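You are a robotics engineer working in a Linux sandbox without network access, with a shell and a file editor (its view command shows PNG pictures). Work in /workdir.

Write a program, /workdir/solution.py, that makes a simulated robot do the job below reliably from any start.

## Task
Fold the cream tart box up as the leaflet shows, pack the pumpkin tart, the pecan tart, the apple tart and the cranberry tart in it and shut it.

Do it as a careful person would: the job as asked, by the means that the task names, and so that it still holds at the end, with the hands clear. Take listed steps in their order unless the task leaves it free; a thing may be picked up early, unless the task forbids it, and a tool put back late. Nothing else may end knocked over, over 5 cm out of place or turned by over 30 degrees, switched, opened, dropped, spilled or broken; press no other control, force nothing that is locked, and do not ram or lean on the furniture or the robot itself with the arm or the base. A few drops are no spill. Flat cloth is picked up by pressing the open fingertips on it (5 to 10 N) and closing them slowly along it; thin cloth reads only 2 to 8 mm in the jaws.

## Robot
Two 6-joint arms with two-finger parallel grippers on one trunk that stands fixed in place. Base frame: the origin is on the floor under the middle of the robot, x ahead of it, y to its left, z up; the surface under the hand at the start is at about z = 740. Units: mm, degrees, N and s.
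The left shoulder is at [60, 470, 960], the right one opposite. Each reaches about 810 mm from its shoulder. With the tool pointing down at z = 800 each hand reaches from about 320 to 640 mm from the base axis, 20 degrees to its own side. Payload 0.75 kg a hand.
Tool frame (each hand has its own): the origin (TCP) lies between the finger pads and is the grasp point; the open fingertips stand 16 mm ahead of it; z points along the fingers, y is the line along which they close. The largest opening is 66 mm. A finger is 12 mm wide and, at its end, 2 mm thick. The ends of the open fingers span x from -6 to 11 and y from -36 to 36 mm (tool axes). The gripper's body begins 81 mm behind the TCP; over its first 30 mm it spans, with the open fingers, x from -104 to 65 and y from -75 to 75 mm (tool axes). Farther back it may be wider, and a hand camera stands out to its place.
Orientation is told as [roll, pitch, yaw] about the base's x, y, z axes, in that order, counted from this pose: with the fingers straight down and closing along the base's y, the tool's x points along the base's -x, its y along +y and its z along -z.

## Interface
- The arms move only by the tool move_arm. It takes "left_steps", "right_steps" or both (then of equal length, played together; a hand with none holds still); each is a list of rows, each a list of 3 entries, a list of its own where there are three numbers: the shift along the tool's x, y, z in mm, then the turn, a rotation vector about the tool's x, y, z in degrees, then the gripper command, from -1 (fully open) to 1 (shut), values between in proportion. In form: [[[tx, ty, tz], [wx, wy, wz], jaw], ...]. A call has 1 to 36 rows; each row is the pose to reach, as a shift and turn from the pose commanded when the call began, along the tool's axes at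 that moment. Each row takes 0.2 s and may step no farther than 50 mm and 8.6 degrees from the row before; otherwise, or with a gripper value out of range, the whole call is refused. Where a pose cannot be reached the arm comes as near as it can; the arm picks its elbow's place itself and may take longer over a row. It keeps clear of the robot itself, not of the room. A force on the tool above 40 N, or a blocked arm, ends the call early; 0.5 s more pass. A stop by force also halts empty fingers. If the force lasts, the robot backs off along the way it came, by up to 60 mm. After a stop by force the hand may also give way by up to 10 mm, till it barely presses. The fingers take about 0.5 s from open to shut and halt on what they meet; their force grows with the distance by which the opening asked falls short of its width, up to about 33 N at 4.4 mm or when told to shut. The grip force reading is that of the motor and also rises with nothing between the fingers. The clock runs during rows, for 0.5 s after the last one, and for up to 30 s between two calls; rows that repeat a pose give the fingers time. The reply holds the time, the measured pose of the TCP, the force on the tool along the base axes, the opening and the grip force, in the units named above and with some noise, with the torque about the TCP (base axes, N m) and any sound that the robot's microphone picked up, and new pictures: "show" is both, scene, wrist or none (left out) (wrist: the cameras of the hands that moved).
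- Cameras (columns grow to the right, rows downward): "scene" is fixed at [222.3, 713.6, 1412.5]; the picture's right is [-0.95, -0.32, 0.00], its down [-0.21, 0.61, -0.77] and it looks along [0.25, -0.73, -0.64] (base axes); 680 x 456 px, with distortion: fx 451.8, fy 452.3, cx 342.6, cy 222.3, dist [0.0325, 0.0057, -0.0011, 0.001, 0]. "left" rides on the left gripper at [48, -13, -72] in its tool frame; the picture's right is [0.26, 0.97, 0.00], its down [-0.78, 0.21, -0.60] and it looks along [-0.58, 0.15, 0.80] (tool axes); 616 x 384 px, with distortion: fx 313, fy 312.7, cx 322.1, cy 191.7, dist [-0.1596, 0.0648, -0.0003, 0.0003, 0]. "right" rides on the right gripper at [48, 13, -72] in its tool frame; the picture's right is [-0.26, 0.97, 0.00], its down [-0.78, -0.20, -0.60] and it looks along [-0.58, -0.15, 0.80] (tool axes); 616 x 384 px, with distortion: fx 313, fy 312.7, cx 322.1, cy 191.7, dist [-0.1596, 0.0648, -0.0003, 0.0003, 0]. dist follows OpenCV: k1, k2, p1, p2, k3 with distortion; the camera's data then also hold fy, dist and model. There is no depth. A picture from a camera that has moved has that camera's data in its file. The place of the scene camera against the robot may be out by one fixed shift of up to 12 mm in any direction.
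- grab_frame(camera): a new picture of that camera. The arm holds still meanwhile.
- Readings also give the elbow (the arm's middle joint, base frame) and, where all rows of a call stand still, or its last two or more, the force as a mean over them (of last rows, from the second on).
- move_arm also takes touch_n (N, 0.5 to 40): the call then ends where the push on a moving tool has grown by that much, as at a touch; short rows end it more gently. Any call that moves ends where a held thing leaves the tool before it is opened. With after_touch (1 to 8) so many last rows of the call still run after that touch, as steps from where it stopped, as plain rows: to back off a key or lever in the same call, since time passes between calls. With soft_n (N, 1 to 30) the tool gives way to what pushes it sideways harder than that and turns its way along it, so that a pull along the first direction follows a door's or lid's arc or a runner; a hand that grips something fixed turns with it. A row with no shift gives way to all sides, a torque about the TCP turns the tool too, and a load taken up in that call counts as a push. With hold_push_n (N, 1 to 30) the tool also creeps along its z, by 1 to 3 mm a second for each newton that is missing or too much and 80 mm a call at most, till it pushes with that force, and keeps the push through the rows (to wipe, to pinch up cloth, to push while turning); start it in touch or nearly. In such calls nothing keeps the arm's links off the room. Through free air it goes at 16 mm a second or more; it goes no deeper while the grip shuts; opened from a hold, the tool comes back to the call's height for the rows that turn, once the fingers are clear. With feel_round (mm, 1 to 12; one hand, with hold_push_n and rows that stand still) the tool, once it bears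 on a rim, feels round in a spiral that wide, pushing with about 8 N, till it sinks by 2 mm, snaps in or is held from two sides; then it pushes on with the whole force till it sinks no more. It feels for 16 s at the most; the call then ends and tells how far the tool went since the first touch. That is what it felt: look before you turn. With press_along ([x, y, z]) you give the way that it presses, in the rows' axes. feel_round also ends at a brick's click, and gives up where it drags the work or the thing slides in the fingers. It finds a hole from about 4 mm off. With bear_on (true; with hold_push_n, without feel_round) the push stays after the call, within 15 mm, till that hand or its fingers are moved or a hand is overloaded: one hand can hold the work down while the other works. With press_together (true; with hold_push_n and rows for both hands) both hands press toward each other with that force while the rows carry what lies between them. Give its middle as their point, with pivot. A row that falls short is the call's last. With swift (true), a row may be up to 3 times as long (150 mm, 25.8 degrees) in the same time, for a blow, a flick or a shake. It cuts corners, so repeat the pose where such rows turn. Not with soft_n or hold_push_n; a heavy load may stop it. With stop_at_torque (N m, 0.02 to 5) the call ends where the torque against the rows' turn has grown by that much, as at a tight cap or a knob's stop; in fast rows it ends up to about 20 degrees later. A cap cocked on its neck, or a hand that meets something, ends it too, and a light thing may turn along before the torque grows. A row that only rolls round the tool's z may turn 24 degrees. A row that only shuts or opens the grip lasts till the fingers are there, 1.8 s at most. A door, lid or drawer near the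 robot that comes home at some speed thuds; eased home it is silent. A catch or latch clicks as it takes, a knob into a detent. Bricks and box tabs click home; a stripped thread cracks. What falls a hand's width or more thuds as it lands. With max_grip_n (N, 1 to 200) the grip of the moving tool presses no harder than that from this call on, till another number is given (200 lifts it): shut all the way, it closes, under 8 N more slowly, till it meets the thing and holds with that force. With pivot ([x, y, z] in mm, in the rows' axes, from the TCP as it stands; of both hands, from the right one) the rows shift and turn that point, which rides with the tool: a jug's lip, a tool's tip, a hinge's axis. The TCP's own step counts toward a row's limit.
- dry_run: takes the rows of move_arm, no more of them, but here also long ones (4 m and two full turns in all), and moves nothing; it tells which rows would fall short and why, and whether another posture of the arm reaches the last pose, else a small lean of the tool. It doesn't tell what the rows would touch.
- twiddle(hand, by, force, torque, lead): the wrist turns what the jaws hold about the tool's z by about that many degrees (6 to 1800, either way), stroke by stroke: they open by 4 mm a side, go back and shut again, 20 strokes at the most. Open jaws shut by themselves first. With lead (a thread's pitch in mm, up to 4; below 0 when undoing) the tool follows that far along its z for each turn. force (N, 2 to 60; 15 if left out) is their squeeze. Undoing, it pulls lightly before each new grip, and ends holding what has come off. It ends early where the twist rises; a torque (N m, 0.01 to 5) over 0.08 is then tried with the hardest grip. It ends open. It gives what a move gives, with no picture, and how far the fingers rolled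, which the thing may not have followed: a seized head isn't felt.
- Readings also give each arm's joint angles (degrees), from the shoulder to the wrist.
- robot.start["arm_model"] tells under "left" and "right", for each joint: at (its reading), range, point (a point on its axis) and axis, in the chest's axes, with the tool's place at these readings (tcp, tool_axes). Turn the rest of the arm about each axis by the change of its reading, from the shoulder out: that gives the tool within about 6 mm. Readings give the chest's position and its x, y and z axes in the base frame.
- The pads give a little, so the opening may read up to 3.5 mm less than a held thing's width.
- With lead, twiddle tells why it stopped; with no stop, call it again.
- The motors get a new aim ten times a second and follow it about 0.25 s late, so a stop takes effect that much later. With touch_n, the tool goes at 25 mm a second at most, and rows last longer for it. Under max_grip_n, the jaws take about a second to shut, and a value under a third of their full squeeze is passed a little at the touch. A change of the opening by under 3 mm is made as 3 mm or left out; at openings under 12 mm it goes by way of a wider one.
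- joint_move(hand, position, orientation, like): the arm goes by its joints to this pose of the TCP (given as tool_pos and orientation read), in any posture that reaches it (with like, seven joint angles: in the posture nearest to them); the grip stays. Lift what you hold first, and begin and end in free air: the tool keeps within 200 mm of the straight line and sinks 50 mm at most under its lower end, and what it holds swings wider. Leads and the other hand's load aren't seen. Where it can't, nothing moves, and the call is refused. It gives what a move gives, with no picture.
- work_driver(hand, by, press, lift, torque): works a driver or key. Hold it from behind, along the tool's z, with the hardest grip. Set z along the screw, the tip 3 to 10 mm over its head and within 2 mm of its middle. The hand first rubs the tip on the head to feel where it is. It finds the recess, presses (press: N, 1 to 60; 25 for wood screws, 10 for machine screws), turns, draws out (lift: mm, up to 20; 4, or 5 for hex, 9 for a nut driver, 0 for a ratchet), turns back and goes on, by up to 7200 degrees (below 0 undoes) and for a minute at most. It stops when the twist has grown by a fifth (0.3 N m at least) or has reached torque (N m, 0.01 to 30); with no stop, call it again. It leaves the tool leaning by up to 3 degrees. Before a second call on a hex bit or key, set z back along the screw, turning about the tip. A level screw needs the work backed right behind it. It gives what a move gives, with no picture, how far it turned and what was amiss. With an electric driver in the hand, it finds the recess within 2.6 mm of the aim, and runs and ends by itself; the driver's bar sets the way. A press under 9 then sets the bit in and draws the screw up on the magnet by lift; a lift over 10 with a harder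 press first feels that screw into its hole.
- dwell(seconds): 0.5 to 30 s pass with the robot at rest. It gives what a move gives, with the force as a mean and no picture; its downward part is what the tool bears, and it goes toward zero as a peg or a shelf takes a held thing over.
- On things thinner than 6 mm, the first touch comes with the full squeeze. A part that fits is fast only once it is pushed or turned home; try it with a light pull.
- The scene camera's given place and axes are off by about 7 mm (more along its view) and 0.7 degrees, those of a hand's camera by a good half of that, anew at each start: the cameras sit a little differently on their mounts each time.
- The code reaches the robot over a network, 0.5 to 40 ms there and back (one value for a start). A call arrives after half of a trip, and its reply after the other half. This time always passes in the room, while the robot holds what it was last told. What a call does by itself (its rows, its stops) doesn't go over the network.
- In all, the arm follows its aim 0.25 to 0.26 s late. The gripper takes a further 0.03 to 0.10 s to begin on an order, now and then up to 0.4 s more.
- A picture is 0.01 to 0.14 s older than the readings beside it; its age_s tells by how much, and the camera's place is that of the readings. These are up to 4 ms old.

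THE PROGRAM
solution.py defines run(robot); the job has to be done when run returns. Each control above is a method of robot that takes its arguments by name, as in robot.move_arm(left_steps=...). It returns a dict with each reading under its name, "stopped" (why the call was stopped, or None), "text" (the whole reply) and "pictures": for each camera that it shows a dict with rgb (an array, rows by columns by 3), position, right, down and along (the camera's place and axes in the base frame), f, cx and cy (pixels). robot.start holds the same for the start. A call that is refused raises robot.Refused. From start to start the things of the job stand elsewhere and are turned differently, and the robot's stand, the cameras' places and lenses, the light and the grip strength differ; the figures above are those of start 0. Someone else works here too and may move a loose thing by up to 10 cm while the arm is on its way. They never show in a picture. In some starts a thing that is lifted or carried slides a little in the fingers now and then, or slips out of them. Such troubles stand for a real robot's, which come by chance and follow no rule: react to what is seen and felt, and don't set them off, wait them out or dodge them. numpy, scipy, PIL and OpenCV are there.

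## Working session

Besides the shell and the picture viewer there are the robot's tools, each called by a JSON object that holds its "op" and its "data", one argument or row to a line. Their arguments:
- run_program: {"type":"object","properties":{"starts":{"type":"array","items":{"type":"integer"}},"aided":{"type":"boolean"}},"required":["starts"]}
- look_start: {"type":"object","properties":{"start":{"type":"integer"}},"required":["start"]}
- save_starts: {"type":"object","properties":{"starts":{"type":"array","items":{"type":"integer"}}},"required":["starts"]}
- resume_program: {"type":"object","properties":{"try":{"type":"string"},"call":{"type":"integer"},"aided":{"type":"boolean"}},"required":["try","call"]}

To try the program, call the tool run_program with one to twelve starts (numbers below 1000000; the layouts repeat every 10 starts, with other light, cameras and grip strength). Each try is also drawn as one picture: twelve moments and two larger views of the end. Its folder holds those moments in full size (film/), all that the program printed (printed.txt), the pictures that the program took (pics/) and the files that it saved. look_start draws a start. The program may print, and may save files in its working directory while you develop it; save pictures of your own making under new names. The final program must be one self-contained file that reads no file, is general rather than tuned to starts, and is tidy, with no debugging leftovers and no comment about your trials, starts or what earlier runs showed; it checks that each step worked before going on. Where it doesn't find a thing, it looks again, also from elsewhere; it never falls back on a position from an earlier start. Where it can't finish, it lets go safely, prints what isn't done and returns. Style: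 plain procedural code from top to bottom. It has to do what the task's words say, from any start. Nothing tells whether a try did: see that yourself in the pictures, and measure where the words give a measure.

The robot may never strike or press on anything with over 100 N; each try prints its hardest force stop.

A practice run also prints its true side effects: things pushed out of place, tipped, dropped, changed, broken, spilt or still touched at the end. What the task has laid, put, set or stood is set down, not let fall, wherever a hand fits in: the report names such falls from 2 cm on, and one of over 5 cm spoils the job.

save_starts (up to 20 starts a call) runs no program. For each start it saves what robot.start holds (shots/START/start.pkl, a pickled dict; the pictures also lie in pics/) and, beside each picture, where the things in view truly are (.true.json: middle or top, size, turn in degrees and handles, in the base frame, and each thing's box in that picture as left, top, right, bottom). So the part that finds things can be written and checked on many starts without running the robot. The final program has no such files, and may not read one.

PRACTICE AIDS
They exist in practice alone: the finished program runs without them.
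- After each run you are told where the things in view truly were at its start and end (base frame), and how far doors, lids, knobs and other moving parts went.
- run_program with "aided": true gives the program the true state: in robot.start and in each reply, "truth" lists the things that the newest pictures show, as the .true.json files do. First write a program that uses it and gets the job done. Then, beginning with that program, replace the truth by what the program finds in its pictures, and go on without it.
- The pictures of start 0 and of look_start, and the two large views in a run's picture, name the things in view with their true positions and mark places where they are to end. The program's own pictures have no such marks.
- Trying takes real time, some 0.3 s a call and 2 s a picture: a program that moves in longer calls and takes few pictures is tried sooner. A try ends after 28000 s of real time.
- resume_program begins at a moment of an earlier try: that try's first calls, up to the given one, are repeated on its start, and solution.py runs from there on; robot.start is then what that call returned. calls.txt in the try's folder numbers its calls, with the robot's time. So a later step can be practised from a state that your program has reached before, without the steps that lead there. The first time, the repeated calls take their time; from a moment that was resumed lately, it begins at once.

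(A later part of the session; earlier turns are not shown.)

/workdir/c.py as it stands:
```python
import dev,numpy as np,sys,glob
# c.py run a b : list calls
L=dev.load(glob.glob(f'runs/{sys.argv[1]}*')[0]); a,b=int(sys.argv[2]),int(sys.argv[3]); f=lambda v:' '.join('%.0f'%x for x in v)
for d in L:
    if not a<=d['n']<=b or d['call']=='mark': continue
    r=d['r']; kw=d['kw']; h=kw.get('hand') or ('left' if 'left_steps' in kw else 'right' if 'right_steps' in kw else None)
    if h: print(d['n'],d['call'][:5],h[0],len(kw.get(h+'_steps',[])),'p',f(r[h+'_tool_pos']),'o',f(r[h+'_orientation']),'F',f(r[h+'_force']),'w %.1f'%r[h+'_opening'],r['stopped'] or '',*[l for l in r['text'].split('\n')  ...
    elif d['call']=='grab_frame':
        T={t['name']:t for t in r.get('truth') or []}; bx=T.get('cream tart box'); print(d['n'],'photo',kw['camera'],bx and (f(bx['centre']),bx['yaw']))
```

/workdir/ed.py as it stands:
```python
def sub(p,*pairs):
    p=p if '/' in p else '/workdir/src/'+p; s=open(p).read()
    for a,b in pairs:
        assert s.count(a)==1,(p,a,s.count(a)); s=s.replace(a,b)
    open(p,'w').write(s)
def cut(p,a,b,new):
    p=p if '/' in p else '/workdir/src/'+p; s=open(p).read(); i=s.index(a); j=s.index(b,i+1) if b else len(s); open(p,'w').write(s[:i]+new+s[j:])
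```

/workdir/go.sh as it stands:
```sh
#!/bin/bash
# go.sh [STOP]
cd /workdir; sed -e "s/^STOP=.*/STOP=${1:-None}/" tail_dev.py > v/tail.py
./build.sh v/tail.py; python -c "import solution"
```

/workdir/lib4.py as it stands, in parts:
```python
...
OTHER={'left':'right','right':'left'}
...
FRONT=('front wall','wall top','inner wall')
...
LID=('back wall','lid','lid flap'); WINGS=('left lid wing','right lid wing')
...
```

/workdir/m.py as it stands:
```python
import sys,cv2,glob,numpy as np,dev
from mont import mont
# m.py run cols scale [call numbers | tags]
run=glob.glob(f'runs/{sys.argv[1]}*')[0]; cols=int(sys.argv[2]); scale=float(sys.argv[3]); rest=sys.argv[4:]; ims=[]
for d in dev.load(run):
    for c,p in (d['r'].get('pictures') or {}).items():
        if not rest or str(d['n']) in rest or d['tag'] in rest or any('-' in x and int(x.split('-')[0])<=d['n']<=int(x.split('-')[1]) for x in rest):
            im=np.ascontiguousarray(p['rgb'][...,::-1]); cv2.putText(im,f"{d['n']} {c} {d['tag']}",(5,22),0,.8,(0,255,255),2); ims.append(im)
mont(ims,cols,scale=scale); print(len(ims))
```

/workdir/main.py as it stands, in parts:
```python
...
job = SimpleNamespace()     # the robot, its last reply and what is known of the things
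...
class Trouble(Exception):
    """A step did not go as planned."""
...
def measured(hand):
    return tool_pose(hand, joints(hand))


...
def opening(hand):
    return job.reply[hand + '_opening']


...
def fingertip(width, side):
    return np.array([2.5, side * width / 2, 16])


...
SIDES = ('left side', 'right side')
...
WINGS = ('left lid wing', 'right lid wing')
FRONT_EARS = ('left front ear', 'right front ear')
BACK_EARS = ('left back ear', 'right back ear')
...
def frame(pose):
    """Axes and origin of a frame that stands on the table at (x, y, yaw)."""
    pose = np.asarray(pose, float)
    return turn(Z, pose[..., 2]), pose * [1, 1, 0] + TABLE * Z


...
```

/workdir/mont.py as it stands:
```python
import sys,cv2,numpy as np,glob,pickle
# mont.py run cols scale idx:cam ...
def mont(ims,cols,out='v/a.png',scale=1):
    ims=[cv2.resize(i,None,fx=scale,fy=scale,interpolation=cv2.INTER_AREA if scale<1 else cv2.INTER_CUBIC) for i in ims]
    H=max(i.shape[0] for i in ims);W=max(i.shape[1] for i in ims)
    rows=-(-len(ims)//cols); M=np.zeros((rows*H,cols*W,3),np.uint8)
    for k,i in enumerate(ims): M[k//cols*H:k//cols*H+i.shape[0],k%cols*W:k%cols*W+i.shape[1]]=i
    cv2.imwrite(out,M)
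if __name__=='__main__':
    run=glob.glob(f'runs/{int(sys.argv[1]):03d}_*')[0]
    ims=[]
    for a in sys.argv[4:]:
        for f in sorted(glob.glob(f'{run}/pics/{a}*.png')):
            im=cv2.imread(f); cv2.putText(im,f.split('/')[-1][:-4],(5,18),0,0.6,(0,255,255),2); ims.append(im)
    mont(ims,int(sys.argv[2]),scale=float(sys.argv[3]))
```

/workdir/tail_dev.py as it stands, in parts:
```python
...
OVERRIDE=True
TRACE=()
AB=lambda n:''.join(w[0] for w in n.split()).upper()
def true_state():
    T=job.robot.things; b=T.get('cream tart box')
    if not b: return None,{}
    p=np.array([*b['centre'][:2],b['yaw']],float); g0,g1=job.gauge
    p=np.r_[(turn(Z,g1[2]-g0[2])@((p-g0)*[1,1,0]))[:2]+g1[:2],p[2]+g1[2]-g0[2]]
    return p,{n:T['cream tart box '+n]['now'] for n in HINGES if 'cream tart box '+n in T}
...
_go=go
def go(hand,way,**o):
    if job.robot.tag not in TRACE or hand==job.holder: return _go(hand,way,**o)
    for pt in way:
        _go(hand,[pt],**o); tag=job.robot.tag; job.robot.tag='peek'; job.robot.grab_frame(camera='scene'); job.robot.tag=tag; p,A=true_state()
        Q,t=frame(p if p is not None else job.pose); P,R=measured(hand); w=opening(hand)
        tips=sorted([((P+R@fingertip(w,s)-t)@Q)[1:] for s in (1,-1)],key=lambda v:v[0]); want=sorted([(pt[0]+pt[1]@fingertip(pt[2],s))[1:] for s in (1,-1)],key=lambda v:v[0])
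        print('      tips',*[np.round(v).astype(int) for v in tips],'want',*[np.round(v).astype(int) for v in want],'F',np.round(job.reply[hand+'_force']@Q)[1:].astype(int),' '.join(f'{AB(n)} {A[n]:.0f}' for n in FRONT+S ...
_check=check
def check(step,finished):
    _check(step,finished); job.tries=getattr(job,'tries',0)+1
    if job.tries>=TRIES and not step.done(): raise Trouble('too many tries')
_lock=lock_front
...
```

```bash
cd /workdir && cat runs/079_start2/out.txt | cut -c1-260; cat src/i_place.py
```

```text
resumed /workdir/runs/078_start2/marks.pkl step16 732 off 0.50
16 pack the pumpkin tart n 732 t 1215
   tarts pumpkin [ 31.2 -26.8] err [  3.  -10.3   0. ] n 751
17 pack the pecan tart n 751 t 1255
   tarts pecan [-32.2 -27.6] err [ 1.7 -7.5  0. ] n 770
18 pack the apple tart n 770 t 1290
   tarts apple [30.8 31.6] err [ 0.7 -9.4  0. ] n 789
19 pack the cranberry tart n 789 t 1320
Trying to pack the cranberry tart: the cranberry tart is not where it was.
   look 2 [375.8 -32.5 -29.9] err [-0.4  1.4 -0.5]  n 805
   tarts pumpkin [ 28.1 -25.9] err [ 0.3 -8.   0. ] pecan [-32.7 -26.6] err [ 1.2 -6.3  0. ] apple [31.  31.7] err [ 0.4 -9.4  0. ] cranberry [ 207.3 -157.6] err [-2.9 -9.4  0. ] n 818
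   tarts cranberry [-33.2  31.4] err [ 1.7 -8.7  0. ] n 837
20 shut the lid n 837 t 1385
   hand right cost 2.0 clear 18 posture 0 n 837
      hold [ -70.  -118.8    0.4] WT 90 L 32 LF 77 n 867
   LOOK FAILED the box is not where or as it should be
   look 0 [377.4 -32.7 -29.7] err [ 80.  121.7  -5.4] BW 88/14! L 92/31! LF 86/77! n 893
   OVERRIDE pose
   OVERRIDE back wall
   OVERRIDE lid
   OVERRIDE lid flap
   hand right cost 4.0 clear 18 posture 1 n 893
      hold [ -7.5 -40.4  -3.2] BW 41 L 38 n 926
   LOOK FAILED the box is not where or as it should be
   look 0 [ 294.7 -153.   -25.2] err [ 2.5 37.4  6.2] BW 88/14! L 92/30! LF 86/77! n 954
   OVERRIDE pose
   OVERRIDE back wall
   OVERRIDE lid
   OVERRIDE lid flap
   hand right cost 6.0 clear 18 posture 1 n 954
      hold [  1.9 -28.5  -3. ] BW 52 L 37 n 984
   LOOK FAILED the box is not where or as it should be
   look 0 [ 289.2 -187.9  -32.3] err [-0.9 27.5  0. ] BW 88/12! L 92/29! LF 86/77! n 1010
   OVERRIDE pose
   OVERRIDE back wall
   OVERRIDE lid
   OVERRIDE lid flap
GIVING UP too many tries
calls 1015 robot s 1680.6 real s 786 cpu 83 06:17:16


# ---------------------------------------------------------------- sliding the box to where the hands reach

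PLACES = lattice(np.arange(300, 521, 20), np.arange(-100, 221, 25), np.arange(-30, 71, 12))


def suits(plan, poses):
    """How well each of these places of the box suits a step."""
    score = 2 * standing_room(plan.boxes, poses, job.room) - 20
    live = score > -18
    if live.any():
        score[live] = np.minimum(score[live], np.max([s[0].max((1, 2)) for s in rate(plan, poses[live], 3).values()], 0))
    return np.where(live, score, -99)


def standing_walls():
    return [name for name in SIDES + ('front wall',) * bool(job.locked) if 65 < job.angles[name] < 110]


def best_places(steps):
    """Places for the box, best first, that suit as many of the coming steps as can be done without moving it again."""
    places = PLACES if standing_walls() else lattice(np.arange(300, 521, 10), np.arange(-100, 221, 15), job.pose[2:])
    worst, total = np.zeros((2, len(places)))
    for k, step in enumerate(steps):
        loss = (step.scores() if places is PLACES else suits(step.nominal(), places)) - step.scores().max()
        if k and np.minimum(worst, loss).max() < -4 and not step.follows:
            break
        worst, total = np.minimum(worst, loss), total + loss
    way = np.abs(places - job.pose) @ [1 / 100, 1 / 100, 1 / 20]
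    return places[np.argsort(-(worst + total / 4 - way))[:12]]


def drag_path(goal):
    """Places that the box can slide through to the goal without touching anything, or None."""
    boxes = [shape(job.angles)]
    need = min(8, standing_room(boxes, job.pose[None], job.room)[0] - 0.5)
    detours = lattice((0, -40, 40, -80), (0, -40, 40, 80), (0, -15, 15))
    for detour in detours[np.argsort(np.abs(detours).sum(1))]:
        middle = (job.pose + goal) / 2 + detour
        path = np.vstack([np.linspace(job.pose, middle, 9)[:-1], np.linspace(middle, goal, 9)])
        if standing_room(boxes, path, job.room).min() >= need:
            return path
    return None


def follow(choices, path):
    """The hand and the choice with which it goes farthest along the path, and the places that it gets through."""
    choices, found = task(choices).work, []
    for hand in HANDS:
        room, posture = reach_room(hand, choices, path, job.room)
        room = np.minimum.accumulate(np.where(posture == posture[0], np.minimum(room, [c.clear for c in choices]), -1))
        found += [((r > 3).sum(), r[r > 3].min(initial=ENOUGH) - c.cost, hand, c.way, k) for c, r, k in zip(choices, room.T, posture[0])]
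    count, _, hand, way, posture = max(found, key=lambda f: f[:2])
    if count < 3:
        raise Trouble('no hand can move the box')
    get_ready(SimpleNamespace(hand=hand, way=way, posture=posture, help=None))
    return hand, way, np.vstack([job.pose, path[1:count]])


def drag(path):
    """Press the fingertips on the floor of the flat blank and slide it along the path."""
    box, choices = shape(job.angles), []
    for heading, lean in itertools.product(range(0, 360, 20), (0, 15, -15, 30, -30)):
        R = turn(Z, heading) @ turn(Y, lean) @ DOWN
        down = spot(standing(R, OPEN, 0, 2 * CARD * Z), R, OPEN, box)
        choices.append(option(abs(lean) / 6, [raised(down), down]))
    hand, way, path = follow(choices, path)
    p, R, *_ = way[-1]
    go(hand, [(p + 15 * Z, R, OPEN, NO_FORCE)], step=30)
    go(hand, [(p + 2 * Z, R, OPEN, NO_FORCE), (p, R, OPEN, -22 * Z)], step=8, rest=1, newtons=7)
    pulls = 6 * unit(np.diff(path, axis=0) * [1, 1, 0] + 1e-6) - 22 * Z
    move(hand, [(*placed(way[-1:], pose)[0][:3], pull) for pose, pull in zip(path[1:], pulls)], step=10, gliding=True)
    job.pose = path[-1]
    lift_off(hand)


def carry(path):
    """Take a standing wall by its faces and draw the box along the path."""
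    box, choices = shape(job.angles), []
    for name, offset, slant, flip in itertools.product(standing_walls(), (0, -35, 35), LEANS, FLIPS):
        panel, (Q, t) = PANELS[name], box.places[name]
        R, tip = Q @ tool_axes(turn(Z, slant) @ -panel.outward, flip * Z), panel.hinge + 32 * panel.outward + offset * panel.axis
        down = spot(t + Q @ tip - R @ fingertip(0, 0) + 3 * Y * (name == 'front wall'), R, 26, box, family(name))
        choices.append(option(abs(slant) / 6 + abs(offset) / 20, [raised(down), down]))
    hand, way, path = follow(choices, path)
    go(hand, way[-1:], step=14)
    grip(hand, 0, rest=1, max_grip_n=200)
    if not 1 < opening(hand) < 14:
        raise Trouble('the fingers missed the wall')
    lifted = [(way[-1][0] + 2 * Z, way[-1][1], 0, NO_FORCE)]
    move(hand, [placed(lifted, pose)[0] for pose in path], step=12, degrees=3)
    job.pose = path[-1]
    shift(hand, -2 * Z, rest=1)
    grip(hand, 26, rest=1)
    lift_off(hand)


def expect(step, angles):
    """Lay a step out for a box that comes to it with these angles; both results are worked out when first asked for."""
    step.before = dict(angles)
    step.nominal = functools.cache(lambda: step.plan(step.before, step.name, step.top))
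    step.scores = functools.cache(lambda: suits(step.nominal(), PLACES))


def make_room(steps):
    """Slide the box elsewhere if the first of these steps, with those that must follow it there, cannot well be done where it is."""
    group = steps[:1] + list(itertools.takewhile(lambda step: step.follows, steps[1:]))
    for tolerance in (6, 9, 12):
        for step in group:
            expect(step, job.angles)
        if all(suits(step.nominal(), job.pose[None])[0] > step.scores().max() - tolerance for step in group):
            return
        path = next((path for path in map(drag_path, best_places(steps)) if path is not None), None)
        if path is None or np.abs(path[-1] - path[0]).max() < 4:
            return
        (carry if standing_walls() else drag)(path)
        look(wide=True)
```

View /workdir/runs/079_start2/film.png

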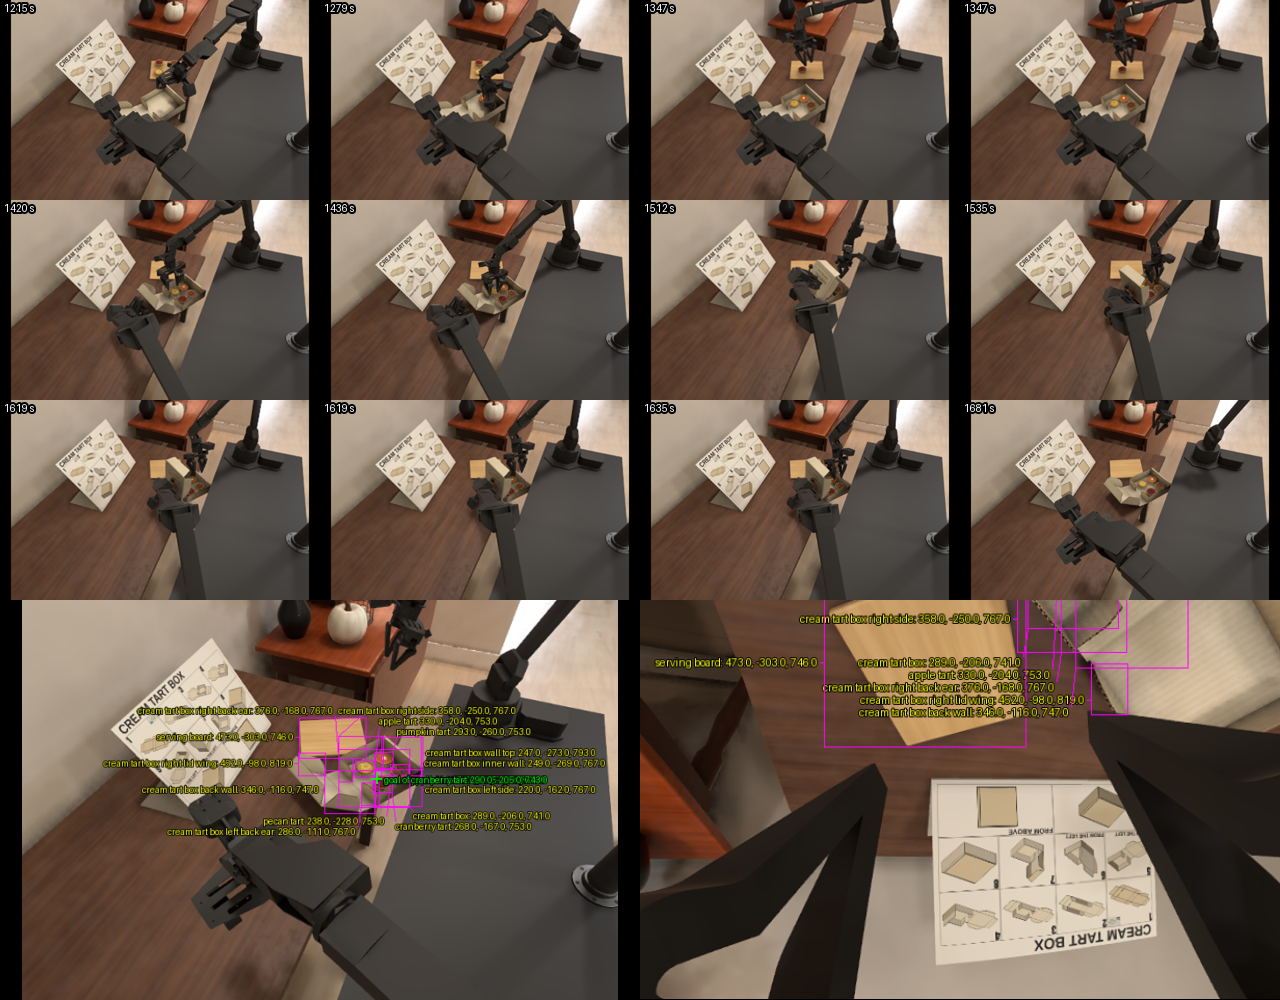

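```bash
cd /workdir && python c.py 079 837 870; python m.py 079 3 0.8 837-868
```

```text
837 photo left ('374 -24 741', -29.0)
838 joint l 0 p 537 246 954 o 22 36 99 F 1 -1 2 w 65.6 
839 joint l 0 p 518 252 822 o 64 0 146 F -8 2 2 w 65.6 
840 joint r 0 p 335 -146 857 o 47 12 -28 F 1 -1 1 w 58.1 
842 photo left ('374 -24 741', -29.0)
843 move_ r 1 p 335 -146 856 o 47 12 -28 F -0 -0 1 w 66.0 
845 photo right ('374 -24 741', -29.0)
846 move_ l 1 p 519 252 822 o 64 0 146 F 1 -0 1 w 0.0 
847 move_ r 1 p 334 -147 855 o 47 12 -28 F -0 0 1 w 0.0 
848 move_ r 5 p 346 -137 796 o 47 12 -28 F -1 -2 3 w 0.0 
849 move_ r 3 p 353 -123 795 o 46 12 -28 F -2 -1 2 w 0.0 
850 move_ l 4 p 494 208 799 o 64 1 146 F 7 -1 -4 w 0.0 
851 move_ l 36 p 422 39 850 o 59 3 150 F -1 14 17 w 0.0 
852 move_ l 4 p 432 29 850 o 56 4 152 F 2 17 20 w 0.0 
853 move_ r 6 p 336 -153 795 o 46 12 -28 F 1 2 -4 w 0.0 
854 move_ r 12 p 357 -70 892 o 7 17 -33 F -3 -3 -0 w 60.9 
855 move_ r 6 p 350 -81 861 o 7 17 -33 F 2 1 2 w 55.0 
856 move_ l 14 p 409 61 778 o 55 1 145 F -5 3 2 w 0.0 
857 move_ r 4 p 355 -83 858 o 16 16 -32 F 4 4 -2 w 49.1 
858 move_ r 6 p 362 -87 850 o 34 14 -29 F 4 3 -2 w 42.9 
859 move_ r 4 p 367 -90 844 o 43 13 -28 F 0 -0 2 w 37.0 
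860 move_ r 2 p 366 -92 835 o 42 13 -28 F -0 0 1 w 37.0 
861 move_ r 3 p 361 -88 831 o 33 15 -29 F -1 -2 0 w 31.0 
862 move_ r 6 p 351 -90 835 o 17 16 -32 F -2 -3 1 w 52.1 
863 move_ r 3 p 350 -91 824 o 16 16 -32 F 0 0 2 w 52.1 
864 move_ r 2 p 351 -92 815 o 16 16 -32 F -0 1 1 w 52.1 
865 move_ r 5 p 350 -93 813 o 16 16 -32 F -0 0 2 w 52.1 
867 photo scene ('306 -142 741', -29.0)
868 move_ l 4 p 432 96 790 o 55 2 145 F 4 -3 -3 w 0.0 
869 move_ r 3 p 352 -92 816 o 17 16 -32 F 0 0 -3 w 52.1 
870 move_ r 5 p 351 -93 836 o 16 16 -32 F 0 1 -3 w 52.1 
4
```

View /workdir/v/a.png

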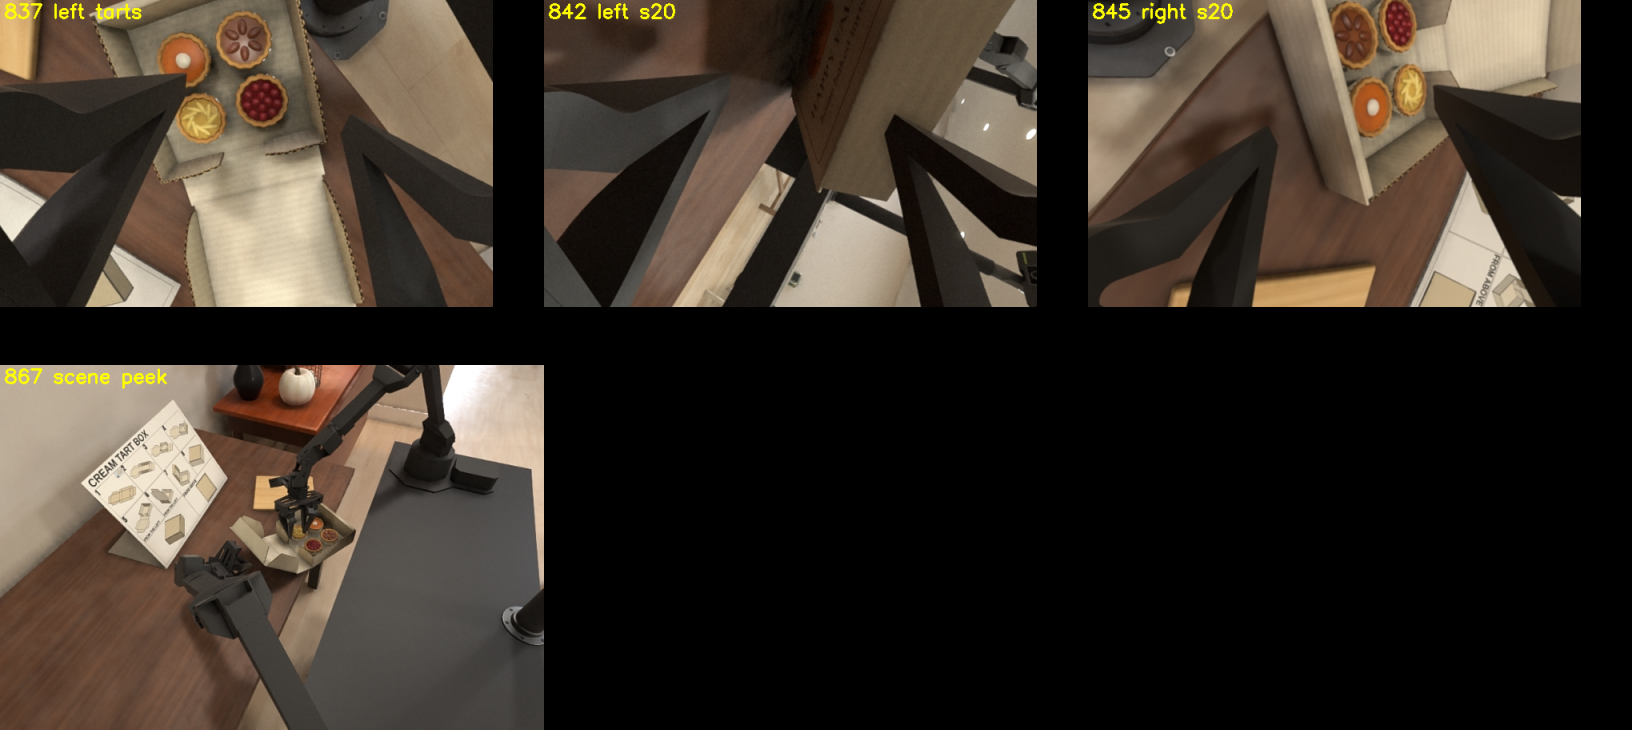

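```bash
cd /workdir && cat src/f_steps.py
```

```text
# ---------------------------------------------------------------- the folds

LEANS = (0, -12, 12, -24, 24, -36, 36)
FLIPS = (1, -1)


def family(name):
    return tuple(other for other in PANELS if name in lineage(other))


def free_edge(name):
    """How far a panel reaches out from its hinge."""
    panel = PANELS[name]
    return ((panel.outline - panel.hinge) @ panel.outward).max()


def plan_pick(angles, name, _):
    """A panel that lies flat is nipped by its cut edge, with the other finger inside its hinge, and levered up."""
    box = shape(angles, {hinge: 0 for hinge in lineage(name)})
    hinge, choices = hinge_frame(box, name), []
    flat = [other for other, (R, _) in box.places.items() if R[2, 2] > 0.9]
    twists = (50, 44, 38) if name == 'inner wall' else (34,)
    for offset, twist, along, flip in itertools.product((0, -30, 30) if name in SIDES else (0,), twists, LEANS[:5], FLIPS):
        def at(out, width, force=NO_FORCE, offset=offset, along=along, flip=flip):
            R = astride(hinge, out, along, flip)
            inner = hinge[0] + offset * hinge[2] + (free_edge(name) - 30 - width / 2) * hinge[1] + CARD * Z
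            return spot(standing(R, width, -flip, inner), R, width, box, flat, force)
        way = [raised(at(3, OPEN)), at(3, OPEN), at(-twist / 2, 58), at(-twist, 56), raised(at(8 - twist, 62))]
        choices.append(option(abs(offset) / 20 + abs(along) / 3 + (twists[0] - twist) / 3, way, at=at, twist=twist, axis=hinge[2]))
    return task(choices)


def pick(chosen):
    hand, press, tilt = chosen.hand, -26 * Z, 3.2
    get_ready(chosen)

    def lean(out, width, jaws=None, **options):
        p, R, *_ = chosen.at(out, width)
        go(hand, [(p, R, width if jaws is None else jaws, press)], **options)

    p, R, *_ = chosen.at(tilt, OPEN)
    go(hand, [(p + 15 * Z, R, OPEN, NO_FORCE)], step=30)
    go(hand, [(p + 3 * Z, R, OPEN, NO_FORCE)], step=8)
    lean(tilt, OPEN, rest=1)
    while tilt > 0:
        torque = job.reply[hand + '_wrist_torque'] @ frame(job.pose)[0] @ chosen.axis
        if torque < -0.25:
            break
        tilt -= 0.3 + 0.8 * max(torque, 0)
        lean(tilt, OPEN)
    for twist in (13, chosen.twist):
        move(hand, [(None, None, 0)], max_grip_n=10)
        width = opening(hand)
        lean(-twist, width, 0, degrees=3.5, rest=2)
        if twist == 13:
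            lean(-8, width, 0, degrees=3)
            lean(-3, OPEN, degrees=3)
            lean(tilt, OPEN, degrees=3)
    if opening(hand) > width - 14:
        wait(2)
        lean(8 - twist, width, 0, degrees=4)
    move(hand, [(None, None, min(OPEN, width + 8), NO_FORCE)], max_grip_n=200, newtons=13)
    lift_off(hand)


def fold_over(chosen, first, seconds, back, step=8):
    """Come down to the start, push the panel over, hold it there to set the crease, and let it spring back."""
    hand, way = chosen.hand, chosen.way
    get_ready(chosen)
    go(hand, [raised(way[1], 16)], step=30)
    go(hand, way[1:first], step=6, rest=1)
    go(hand, way[first:-1], step=step, rest=2)
    wait(seconds)
    go(hand, slack(way[-3:-3 - back:-1]), step=14, newtons=8)


def plan_side(angles, name, top):
    """The outer finger slides under the side and pushes it up and well over."""
    box, s, start = shape(angles), PANELS[name].outward[0], angles[name]
    hinge, choices = hinge_frame(box, name), []
    stages = [(0, 60), (0, 45), (22, 42), (35, 40), (50, 39), (65, 38)] if start < 40 else [(start - 20, 38), (start - 5, 38)]
    stages += [(angle, 38) for angle in (80, 95, 110, 122, 134, 143, 151) if start < angle < top - 2] + [(top, 38)]
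    for y, out, along, flip in itertools.product((-40, 40), (30, 22), LEANS, FLIPS):
        R, way = astride(hinge, out, along, flip), []
        for angle, reach in stages:
            now, flat = shape(angles, {name: max(angle, start) if start < 40 else angle}), (s * (81.5 + reach), y)
            p = touching(now, name, flat, R, OPEN, flip) if angle else standing(R, OPEN, flip, np.array([*flat, 0.5]))
            push = np.interp(angle, [0, 50, 135, 143, 151, 160], [0, 5, 6.5, 10, 16, 20]) * (angle > start)
            way.append(spot(p, R, OPEN, now, family(name) + ('front wall', 'back wall'), push * now.places[name][0][:, 2]))
        choices.append(option(abs(along) / 6 + (30 - out) / 2, [raised(way[0])] + way + [raised(way[len(way) // 2])]))
    return task(choices, [(s * x, t * y) for x, y in ((10, 45), (-15, 50), (-35, 55)) for t in (1, -1)])


def fold_side(chosen):
    fold_over(chosen, 3, 8, 7)
    lift_off(chosen.hand)


def plan_ear(angles, name, top):
    """The outer finger sweeps the ear round, in front of the floor and on toward the side."""
    panel, box, start = PANELS[name], shape(angles), angles[name]
    s, t, hinge, choices = np.sign(panel.hinge[0]), panel.outward[1], hinge_frame(box, panel.parent), []
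    for lean, tilt, yaw, flip in itertools.product((28, 20, 12, 4, 36), (8, 0, -8, -16), (0, 20), FLIPS):
        R, way = turn(-t * X, lean) @ turn(Z, yaw * s * t) @ astride(hinge, tilt, 0, flip), []
        for angle in (start, *np.linspace(start + 5, top, 9)):
            now = shape(angles, {name: angle, panel.parent: max(angles[panel.parent], 82 * (0 < angle < 110))})
            push, width = np.clip(angle / 35, 0, 2.5) * (angle > start) * now.places[name][0][:, 2], np.interp(angle, [0, 60], [54, 34])
            p = touching(now, name, (s * 103, t * 124), R, width, flip) + 16 * flip * R[:, 1] * (angle == start)
            way.append(spot(p, R, width, now, (name, 'front wall', 'back wall'), push))
        choices.append(option(abs(lean - 28) / 4 + (8 - tilt) / 2 + yaw / 20, [raised(way[0])] + way + [raised(way[5])]))
    return task(choices, [(s * x, t * y) for x, y in ((20, -20), (0, -35), (-25, -40), (-30, 0))])


def fold_ear(chosen):
    fold_over(chosen, 2, 3, 4, step=10)
    lift_off(chosen.hand)


TABS = 2
FRONT_HOLDS = ((0, 15), (0, 35), (-25, 30), (25, 30))


def plan_raise(angles, *_):
    """A finger slides under the inner wall and raises the whole front.

    It lets go, pushes again close above the wall top and draws that narrow strip over, so that it takes its crease.
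    """
    hinge, choices = hinge_frame(shape(angles), 'front wall'), []
    # hinge angles, the fingertip's distance from the inner wall's hinge, push inward and down, opening
    stages = [(None, 62, 0, 0, 30), (None, 44, 0, 0, 30), ((8, 10, 5), 42, 0, -1, 30), ((22, 15, 10), 40, 1, -1, 30),
              ((42, 18, 12), 40, 2, -1, 36), ((62, 18, 14), 40, 3, 0, 44), ((80, 18, 14), 40, 3, 0, 52),
              ((50, 18, 14), 40, 0, 0, 60), ((18, 20, 24), 36, 0, 0, 60), ((18, 20, 24), 13, 0, 0, 60),
              ((43, 15, 18), 13, 1, -1, 60), ((65, 18, 18), 13, 3, 0, 60), ((82, 22, 20), 13, 5, 1, 60), ((91, 30, 22), 13, 8, 4, 60),
              ((91, 46, 24), 13, 8, 10, 60), ((78, 66, 24), 13, 3, 14, 60), ((60, 86, 24), 13, 0, 16, 60), ((43, 104, 24), 13, -1, 16, 60),
              ((27, 122, 24), 13, -1, 16, 60), ((32, 90, 18), 13, 0, 0, 60), ((34, 45, 18), 13, 0, 0, 60)]
    for out, along, flip in itertools.product((30, 22), LEANS[:5], FLIPS):
        R, way = astride(hinge, out, along, flip), []
        for bends, reach, inward, down, width in stages:
            now, flat = shape(angles, zip(FRONT, bends or ())), (0, -138.7 - reach)
            p = touching(now, 'inner wall', flat, R, width, flip) if bends else standing(R, width, flip, np.array([*flat, 0.5]))
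            way.append(spot(p, R, width, now, FRONT + FRONT_EARS, inward * Y - down * Z))
        choices.append(option(abs(along) / 6 + (30 - out) / 2, [raised(way[0])] + way + [raised(way[-1], 130)]))
    return task(choices, FRONT_HOLDS)


def raise_front(chosen):
    hand, way = chosen.hand, chosen.way
    get_ready(chosen)
    go(hand, [raised(way[1], 16)], step=30)
    go(hand, way[1:3], step=6, rest=1)
    go(hand, way[3:-3], step=7, rest=2)
    wait(4)
    go(hand, way[-3:-1], step=8, newtons=8)
    lift_off(hand, 130)


def plan_roll(angles, *_):
    """The outer finger stands the front wall up and backs it; the inner one rolls the inner wall over the ears and down."""
    hinge, choices = hinge_frame(shape(angles), 'front wall'), []
    middle, outward = hinge[:2]
    start, sprung = angles['front wall'], angles['wall top'] + angles['inner wall']
    # the bend above the wall, lean, push inward and down
    stages = [(75, 30, 3, 1), (88, 26, 2, 4), (101, 22, 1, 5), (116, 20, 0, 5), (131, 15, -1, 5), (147, 8, -1, 4), (163, 2, -1, 3)]
    for scale, along, flip in itertools.product((1, 0.8), LEANS, FLIPS):
        way = []
        for wall, out, inward in zip(np.linspace(start, 89, 4), (14, 20, 27, 33), (0, 2.5, 4, 4.5)):
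            R, now = astride(hinge, out * scale, along, flip), shape(angles, {'front wall': wall})
            way.append(spot(touching(now, 'front wall', (0, -122), R, OPEN, flip), R, OPEN, now, FRONT + FRONT_EARS, -inward * outward))
        way.insert(0, spot(way[0][0] + 12 * outward, *way[0][1:3], *way[0][4:]))
        for bent, out, inward, down in (stage for stage in stages if stage[0] > min(sprung - 5, 150)):
            top, flat = min(bent - 18, 95), (0, -174)
            R, now = astride(hinge, out * scale, along, flip), shape(angles, zip(FRONT, (88, top, bent - top)))
            Q, t = now.places['inner wall']
            width = np.clip(((middle - t - Q @ [*flat, -CARD]) @ outward + 3.5) / abs(R[:, 1] @ outward), 12, OPEN)
            way.append(spot(touching(now, 'inner wall', flat, R, width, -flip), R, width, now, FRONT + FRONT_EARS, -inward * outward - down * Z))
        p = way[-1][0]
        rocked = [spot(p + (R - Q) @ fingertip(width, flip), Q, width, now, FRONT + FRONT_EARS) for Q in turn(hinge[2], [-15, 8]) @ R]
        choices.append(option(abs(along) / 6 + (1 - scale) * 30, [raised(way[0], 130)] + way + rocked + [raised(way[-1])]))
    return task(choices, FRONT_HOLDS)


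def lock_front(hand):
    """With the doubled wall in the jaws, rock it about the outer fingertip until the tabs click into the floor."""
    grip(hand, 0, rest=2, max_grip_n=200)
    _, outward, axis, _ = (frame(job.pose)[0] @ v for v in hinge_frame(shape(job.angles), 'front wall'))
    p, R = measured(hand)
    side = np.sign(R[:, 1] @ outward)
    pivot = p + R @ fingertip(opening(hand), side)
    arm[hand].p, arm[hand].R, arm[hand].force = p, R, NO_FORCE
    # each change of the squeeze has the fingers close up anew
    strokes = [(33, 5), (30, 10), (33, 14), (30, 7), (33, 0), (30, -8), (20, 0), (19, 7), (20, 0), (14, 7), (13, 0), (10, 7), (9, 0)]
    for newtons, out in 2 * strokes:
        Q = turn(axis, -out) @ R
        move(hand, [(pivot - Q @ fingertip(opening(hand), side), Q)], degrees=2, rest=1, max_grip_n=newtons)
        if job.clicks >= TABS:
            break
    move(hand, [(pivot - R @ fingertip(opening(hand), side), R)], degrees=2, max_grip_n=200)
    grip(hand, 35, rest=2)


def roll_front(chosen):
    hand, way = chosen.hand, chosen.way
    get_ready(chosen)
    go(hand, way[1:2], step=15)
    go(hand, way[2:6], step=6, degrees=3)
    for point in way[6:-3]:
        go(hand, [point], step=6, degrees=3)
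    lock_front(hand)
    lift_off(hand, back=40)


LID_HOLDS = ((0, 10), (0, -20), (-25, -20), (25, -20))


def plan_lift(angles, *_):
    """A finger slides under the flap and swings the lid up until the back wall stands."""
    hinge, start, choices = hinge_frame(shape(angles), 'back wall'), [angles[name] for name in LID], []
    stages = [(None, 56, 1), (None, 33, 1), ((4, 0, 0), 26, 1), ((12, 1, 0), 22, 1), ((25, 4, 0), 20, 1), ((40, 7, 0), 20, 1),
              ((55, 12, 0), 22, 1), ((70, 18, 0), 24, 0.9), ((82, 26, 0), 24, 0.8), ((90, 34, 0), 24, 0.8)]
    for out, along, flip in itertools.product((45, 38), LEANS, FLIPS):
        way = []
        for bends, reach, scale in stages:
            R, now, flat = astride(hinge, out * scale, along, flip), shape(angles, zip(LID, np.maximum(bends or 0, start))), (0, 286 + reach)
            p = touching(now, 'lid flap', flat, R, 40, flip) if bends else standing(R, 40, flip, np.array([*flat, 0.5]))
            way.append(spot(p, R, 40, now, LID + WINGS))
        p, R, *rest = way[5]
        choices.append(option(abs(along) / 6 + (45 - out) / 2, [raised(way[0])] + way + [(p - 45 * R[:, 2], R, *rest)]))
    return task(choices, LID_HOLDS)


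def lift_lid(chosen):
    fold_over(chosen, 3, 3, 4, step=14)
    go(chosen.hand, chosen.way[-1:])


def clamp_way(angles, name, stages, flat, pointing, flip, touches):
    """The way of a hand that takes a panel by its faces and carries it through the stages."""
    way = []
    for back, width, changes in [(55, 30, stages[0]), (0, 30, stages[0])] + [(0, 0, s) for s in stages[1:]] + [(50, 25, stages[4])]:
        now = shape(angles, changes)
        Q, t = now.places[name]
        R = Q @ tool_axes(pointing, flip * Z)
        way.append(spot(t + Q @ [*flat, 0] - R @ [2.5, 0, 16 + back], R, width, now, touches))
    return way


def plan_wing(angles, name, top):
    s, choices = PANELS[name].outward[0], []
    stages = [{name: angle} for angle in np.linspace(angles[name], top, 9)]
    for stage in stages[4:]:
        stage['lid flap'] = -60     # the hand brushes the flap aside
    for (k, slant), flip in itertools.product(enumerate((34, 40, 28, 20)), FLIPS):
        way = clamp_way(angles, name, stages, (s * 110.7, 254), turn(Z, -s * slant) @ -Y, flip, (name, 'lid', 'lid flap'))
        choices.append(option(3 * k, way))
    return task(choices, LID_HOLDS)


def plan_flap(angles, name, top):
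    start, choices = np.array([angles[hinge] for hinge in LID]), []
    for slant, flip, wall in itertools.product((0, 15, -15, 30, -30, 45, -45), FLIPS, (40, 25, 10)):
        stages = [dict(zip(LID, bends)) for bends in np.linspace(start, (wall, 10, top), 9)]
        way = clamp_way(angles, name, stages, (0, 306), turn(Z, slant) @ -Y, flip, (name,))
        choices.append(option(abs(slant) / 5 + (40 - wall) / 5, way))
    return task(choices, LID_HOLDS)


def clamp_fold(chosen):
    hand, way = chosen.hand, chosen.way
    get_ready(chosen)
    go(hand, way[:2], step=14)
    grip(hand, 0, rest=1)
    if opening(hand) < 0.8:
        grip(hand, 30)
        go(hand, way[:1], step=14)
        raise Trouble('the fingers missed the card')
    go(hand, way[2:-1], step=12, rest=1)
    wait(3)
    go(hand, way[-3:4:-1], step=14)
    grip(hand, 25)
    go(hand, way[-1:])
```

```bash
cd /workdir && cat > v/e1.py <<'EOF'
from ed import sub,cut
cut('/workdir/tail_dev.py','def go(hand,way,**o):','_check=check','''def go(hand,way,**o):
    if job.robot.tag not in TRACE or (hand==job.holder and job.robot.tag!='s20'): return _go(hand,way,**o)
    for pt in way:
        _go(hand,[pt],**o); tag=job.robot.tag; job.robot.tag='peek'; job.robot.grab_frame(camera='scene')
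        if tag=='s20': job.robot.grab_frame(camera=OTHER[hand])
        job.robot.tag=tag; p,A=true_state()
        Q,t=frame(p if p is not None else job.pose); P,R=measured(hand); w=opening(hand)
        tips=sorted([((P+R@fingertip(w,s)-t)@Q)[1:] for s in (1,-1)],key=lambda v:v[0]); want=sorted([(pt[0]+pt[1]@fingertip(pt[2],s))[1:] for s in (1,-1)],key=lambda v:v[0])
        print('     ',hand[0],'tips',*[np.round(v).astype(int) for v in tips],'want',*[np.round(v).astype(int) for v in want],'F',*[np.round(job.reply[h+'_force']@Q)[1:].astype(int) for h in (hand,OTHER[hand])],
              'box',np.round((p-job.pose)@Q) if p is not None else '',' '.join(f'{AB(n)} {A[n]:.0f}' for n in (LID+WINGS+BACK_EARS if tag=='s20' else FRONT+SIDES+FRONT_EARS) if n in A),job.robot.n)
''')
sub('/workdir/tail_dev.py',("TRACE=()","TRACE=('s20',)"),("    _check(step,finished); job.tries","    if step.act is shut and TRACE: raise Trouble('stop')\n    _check(step,finished); job.tries"))
EOF
PYTHONPATH=. python v/e1.py; ./go.sh; grep -n "def shut" -A45 lib4.py | head -120; grep -n "wing\|hold" runs/077_start2/out.txt | tail -12 | cut -c1-200
```

```text
418:def shut(rear,front):
419-    only='BW L LF LLW RLW LBE RBE'
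420-    enter('right',*front[0][:3]); play({'right':J(front[:2])},step=8); say('stop','right',only); st.held='right'
421-    sync('left',rear[0][0]+Z*60+D(0,20,0),rear[0][1]); play({'left':[(None,None,jaw_of(20))]}); play({'left':J(rear[:3])},step=20); say('behind','left',only)
422-    for k in (slice(3,5),slice(5,7),slice(7,8),slice(8,9),slice(9,10),slice(10,11),slice(11,12)): play({'left':J(rear[k])},step=10,turn=4); say('lid','left',only)
423-    grab('scene')
424-    play({'right':J([front[0]])+[(front[2][0]+D(0,-15,0),front[2][1],jaw_of(front[2][2]))]+J(front[2:4])},step=10); say('corner','right',only)
425-    mid=lambda a,b:lerp(J([a])[0]+(0,),J([b])[0]+(0,),.5)[:3]
426-    for f in J(front[4:8]): play({'right':[f]},step=5,turn=3); say('flap','right',only)
427-    grab('scene')
428-    p,R=st.des['right']; play({'right':[(p-R[:,2]*30,R)]+J(front[8:10])},step=15); say('top','right',only)
429-    play({'right':J(front[10:11])},step=5); say('down','right',only)
430-    play({'right':J(front[11:12])},step=4); say('down','right',only)
431-    play({'right':[(None,None,None,-10*Z)]},hold=2); say('press','right',only); grab('scene')
432-    p,R=st.des['left']; play({'left':[(p-R[:,2]*60,R)]}); say('left off','right',only)
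433-    let_go('right'); say('rest'); dwell(10); say('rest'); grab('scene')
434-TARTS=('pumpkin','pecan','apple','cranberry')
435-def tart_gap(P,c,r=26,hh=10):
436-    d=np.column_stack([np.hypot(*(P[:,:2]-c[:2]).T)-r,np.abs(P[:,2]-c[2])-hh])
437-    return (np.linalg.norm(np.maximum(d,0),axis=1)+np.minimum(d.max(1),0)).min()
438-def disc_solids(c): return [solid(rz(a),np.array(c,float),(-24,-11,-10),(24,11,10)) for a in (0,45,90,135)]
439-def tart_pose(c,az,lean,low=1):
440-    R=rz(az)@ry(-lean)@R0; return np.asarray(c,float)+Z*low-R@[2.5,0,11],R
441-def plan_tart(c,others,slots,placed,h='right'):
442-    S=panel_solids(fold(st.pose,st.ang)); Sp=S+[s for k in placed for s in disc_solids(k)]; So=[s for k in others for s in disc_solids(k)]; top=None
443-    for lean in (0,-10,10,-20,20,-28,28,-35,35):
444-        def opts(cs_,Sx,w):
445-            for k,cc in enumerate(cs_):
446-                for az in range(-180,180,10):
447-                    p,R=tart_pose(cc,az,lean); yield (k*.01+abs(qof(h,p,R)[5])/40 if qof(h,p,R) is not None else 99,(k,az,lean),h,[(p,R,w,Sx,Sx),(p+Z*30,R,w,Sx,Sx),(p+Z*70,R,w,Sx,Sx)],())
448-        try: a=best(opts([c],So,66),'take'); b=best(opts(slots[:1],Sp,58),'put')
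449-        except RuntimeError: continue
450-        if min(judge(h,a[2]),judge(h,b[2]))>2: return a[2],b[2]
451-    raise RuntimeError('no plan')
452-def pack(h='right',N=4):
453-    see(); C=[np.array(st.things[n+' tart']['centre'],float) for n in TARTS]; placed=[]
454-    for i,(u,v) in enumerate(((28.5,29.5),(-28.5,29.5),(28.5,-27),(-28.5,-27))):
455-        see(); c=B(u,v,13); a,b=plan_tart(C[i],C[i+1:],[c],placed)
456-        enter(h,*a[0][:3],TABLE+90); play({h:[a[0][:2]]},step=8); r=play({h:[(None,None,1)]},max_grip_n=N,hold=1); print('grip',r[h+'_opening'],r[h+'_finger_force'])
457-        w=r[h+'_opening']; play({h:[a[2][:2]]},step=15); r=play({h:[b[2][:2]]},step=25,turn=7); print('carried',r[h+'_opening'],r[h+'_finger_force'])
458-        play({h:[b[1][:2],(b[0][0]-Z*.5,b[0][1])]},step=8,hold=1); say('down',h,''); print([t for t in st.last['truth'] if t['name']==TARTS[i]+' tart'])
459-        r=play({h:[(None,None,jaw_of(58))]},hold=2); print('open',r[h+'_opening']); play({h:[b[2][:2]]},step=12,show='wrist'); placed.append(c); see(); t=st.things[TARTS[i]+' tart']; print(inB(t['centre']),t['tilt'])
460-def tuck(along=0,flip=-1):
461-    only='BW L LF LLW RLW LBE RBE'; h='right'; lf=70
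462-    A=lambda l,f:{**st.ang,'back wall':88,'lid':l,'lid flap':f}
463-    def W(l,f,r,off=0,top=0,s=28): 
--
503:def shut(rear,front):
504-    only='BW L LF LLW RLW LBE RBE'; L,Rt='left','right'; rear,front=J(rear),J(front)
505-    enter(Rt,*front[0][:2],0); play({Rt:front[:2]},step=8); say('stop',Rt,only); st.held=Rt
506-    sync(L,rear[0][0]+Z*60+D(0,20,0),rear[0][1]); play({L:[(None,None,1)]}); play({L:rear[:3]},step=20)
507-    for k in (slice(3,7),slice(7,9),slice(9,10),slice(10,12)): play({L:rear[k]},step=10,turn=4); say('lid',L,only)
508-    play({Rt:front[2:3]},step=6); say('stop off',L,only)
509-    play({Rt:front[3:5]},step=15); say('above',Rt,only); play({Rt:front[5:6]},step=6); say('on',Rt,only)
510-    play({L:rear[12:]},step=12); say('behind',L,only)
511-    for f in front[6:11]: play({Rt:[f]},step=5,turn=3); say('flap',Rt,only)
512-    grab('scene')
513-    for f in front[11:]: play({Rt:[f]},step=4,turn=4); say('down',Rt,only)
514-    play({Rt:[(None,None,None,-10*Z)]},hold=2); say('press',Rt,only); grab('scene')
515-    p,R=st.des[L]; play({L:[(p+D(0,60,0),R),(p+D(0,150,60),R)]}); say('left off',Rt,only)
516-    play({Rt:[(None,None,None,0*Z)]}); p,R=st.des[Rt]; play({Rt:[(p+Z*20,R)]},step=4); say('lifted',Rt,only); dwell(10); say('rest'); grab('scene')
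4:      hold [-0.3 -1.   0.8] FW 8 WT 113 IW 28 LS 85 n 394
17:      hold [ 0.  -6.9  0.9] WT 80 IW 99 LF 18 n 494
21:      hold [-1.7 -5.7  0.5] BW 90 L 30 LF 19 n 528
23:13 fold the left lid wing n 543 t 916
25:      hold [ 0.3 -1.8  0.2] LF -38 LLW 156 n 558
27:14 fold the right lid wing n 571 t 960
31:      hold [ 0.1 -0.9 -0.5] L 7 LF -41 RLW 157 n 604
42:      hold [-5.1 -6.5  0.7] WT 90 L 16 LF 135 n 709
```

{"op": "resume_program", "data": {
  "try": "077_start2",
  "call": 732,
  "aided": true
}}

```text
start 2: the program ran to its end; ended at 1454 s after 225 calls; force stops 0; side effects: none; picture: runs/080_start2/film.png
truly, at the start (base frame, mm): cream tart box middle [482.0, 13.0, 741.0], turned 14.0 degrees; pumpkin tart middle [403.0, -270.0, 762.0], turned -68.0 degrees; cream tart box inside top [482.0, 15.0, 743.0], turned 14.0 degrees; pecan tart middle [436.0, -350.0, 762.0], turned -28.0 degrees; apple tart middle [492.0, -234.0, 762.0], turned 12.0 degrees; cranberry tart middle [524.0, -313.0, 762.0], turned 52.0 degrees; serving board middle [464.0, -292.0, 746.0], turned -68.0 degrees; cream tart box left side middle [379.0, -14.0, 741.0], turned to -0.0 degrees (shut 90.0, open 0.0); cream tart box left back ear middle [352.0, 90.0, 741.0], turned to 0.0 degrees (shut 90.0, open 0.0); cream tart box inner wall middle [523.0, -146.0, 741.0], turned to -0.0 degrees (shut 90.0, open 0.0); cream tart box left front ear middle [405.0, -118.0, 741.0], turned to -0.0 degrees (shut 90.0, open 0.0); cream tart box wall top middle [516.0, -119.0, 741.0], turned to -0.0 degrees (shut 90.0, open 0.0); cream tart box left lid wing middle [336.0, 195.0, 741.0], turned to 0.0 degrees (shut 90.0, open 0.0); cream tart box back wall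 middle [456.0, 117.0, 741.0], turned to -0.0 degrees (shut 90.0, open 0.0); cream tart box front wall middle [509.0, -91.0, 741.0], turned to -0.0 degrees (shut 90.0, open 0.0); cream tart box lid middle [430.0, 216.0, 741.0], turned to 0.0 degrees (shut 90.0, open 0.0)
truly, at the end (base frame, mm): cream tart box middle [305.0, -149.0, 741.0], turned -29.0 degrees; pumpkin tart middle [318.0, -190.0, 753.0], turned -67.0 degrees; cream tart box inside top [306.0, -148.0, 743.0], turned -29.0 degrees; pecan tart middle [266.0, -167.0, 753.0], turned -3.0 degrees; apple tart middle [351.0, -133.0, 753.0], turned 12.0 degrees; cranberry tart middle [293.0, -100.0, 753.0], turned 52.0 degrees; cream tart box wall top middle [267.0, -218.0, 793.0], turned to 90.2 degrees (shut 90.0, open 0.0); cream tart box front wall middle [265.0, -220.0, 767.0], turned to 89.4 degrees (shut 90.0, open 0.0); cream tart box inner wall middle [269.0, -214.0, 767.0], turned to 89.0 degrees (shut 90.0, open 0.0); cream tart box right side middle [377.0, -189.0, 767.0], turned to 89.2 degrees (shut 90.0, open 0.0); serving board middle [464.0, -296.0, 746.0], turned -66.0 degrees; cream tart box right back ear middle [390.0, -107.0, 767.0], turned to 89.2 degrees (shut 90.0, open 0.0); cream tart box lid flap middle [413.0, 44.0, 887.0], turned to 76.7 degrees (shut 90.0, open 0.0); cream tart box left side middle [234.0, -109.0, 767.0], turned to 89.3 degrees (shut 90.0, open 0.0); cream tart box left lid wing middle [320.0, 37.0, 828.0], turned to 86.4 degrees (shut 90.0, open 0.0); cream tart box right lid wing middle [458.0, -40.0, 828.0], turned to 81.4 degrees (shut 90.0, open 0.0)
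truly, parts that move: cream tart box left side turns from 90 (shut) to 0 (open) degrees: -0 at the start, -0 to 89.3 on the way, 89.3 at the end; cream tart box left back ear turns from 90 (shut) to 0 (open) degrees: 0 at the start, 0 to 88.7 on the way, 88.5 at the end; cream tart box inner wall turns from 90 (shut) to 0 (open) degrees: -0 at the start, -0 to 89 on the way, 89 at the end; cream tart box left front ear turns from 90 (shut) to 0 (open) degrees: -0 at the start, -0 to 89.6 on the way, 89.6 at the end; cream tart box wall top turns from 90 (shut) to 0 (open) degrees: -0 at the start, -0 to 90.3 on the way, 90.2 at the end; cream tart box left lid wing turns from 90 (shut) to 0 (open) degrees: 0 at the start, 0 to 86.4 on the way, 86.4 at the end; cream tart box back wall turns from 90 (shut) to 0 (open) degrees: -0 at the start, -0 to 62.2 on the way, 16.3 at the end; cream tart box front wall turns from 90 (shut) to 0 (open) degrees: -0 at the start, -0 to 90.5 on the way, 89.4 at the end
```

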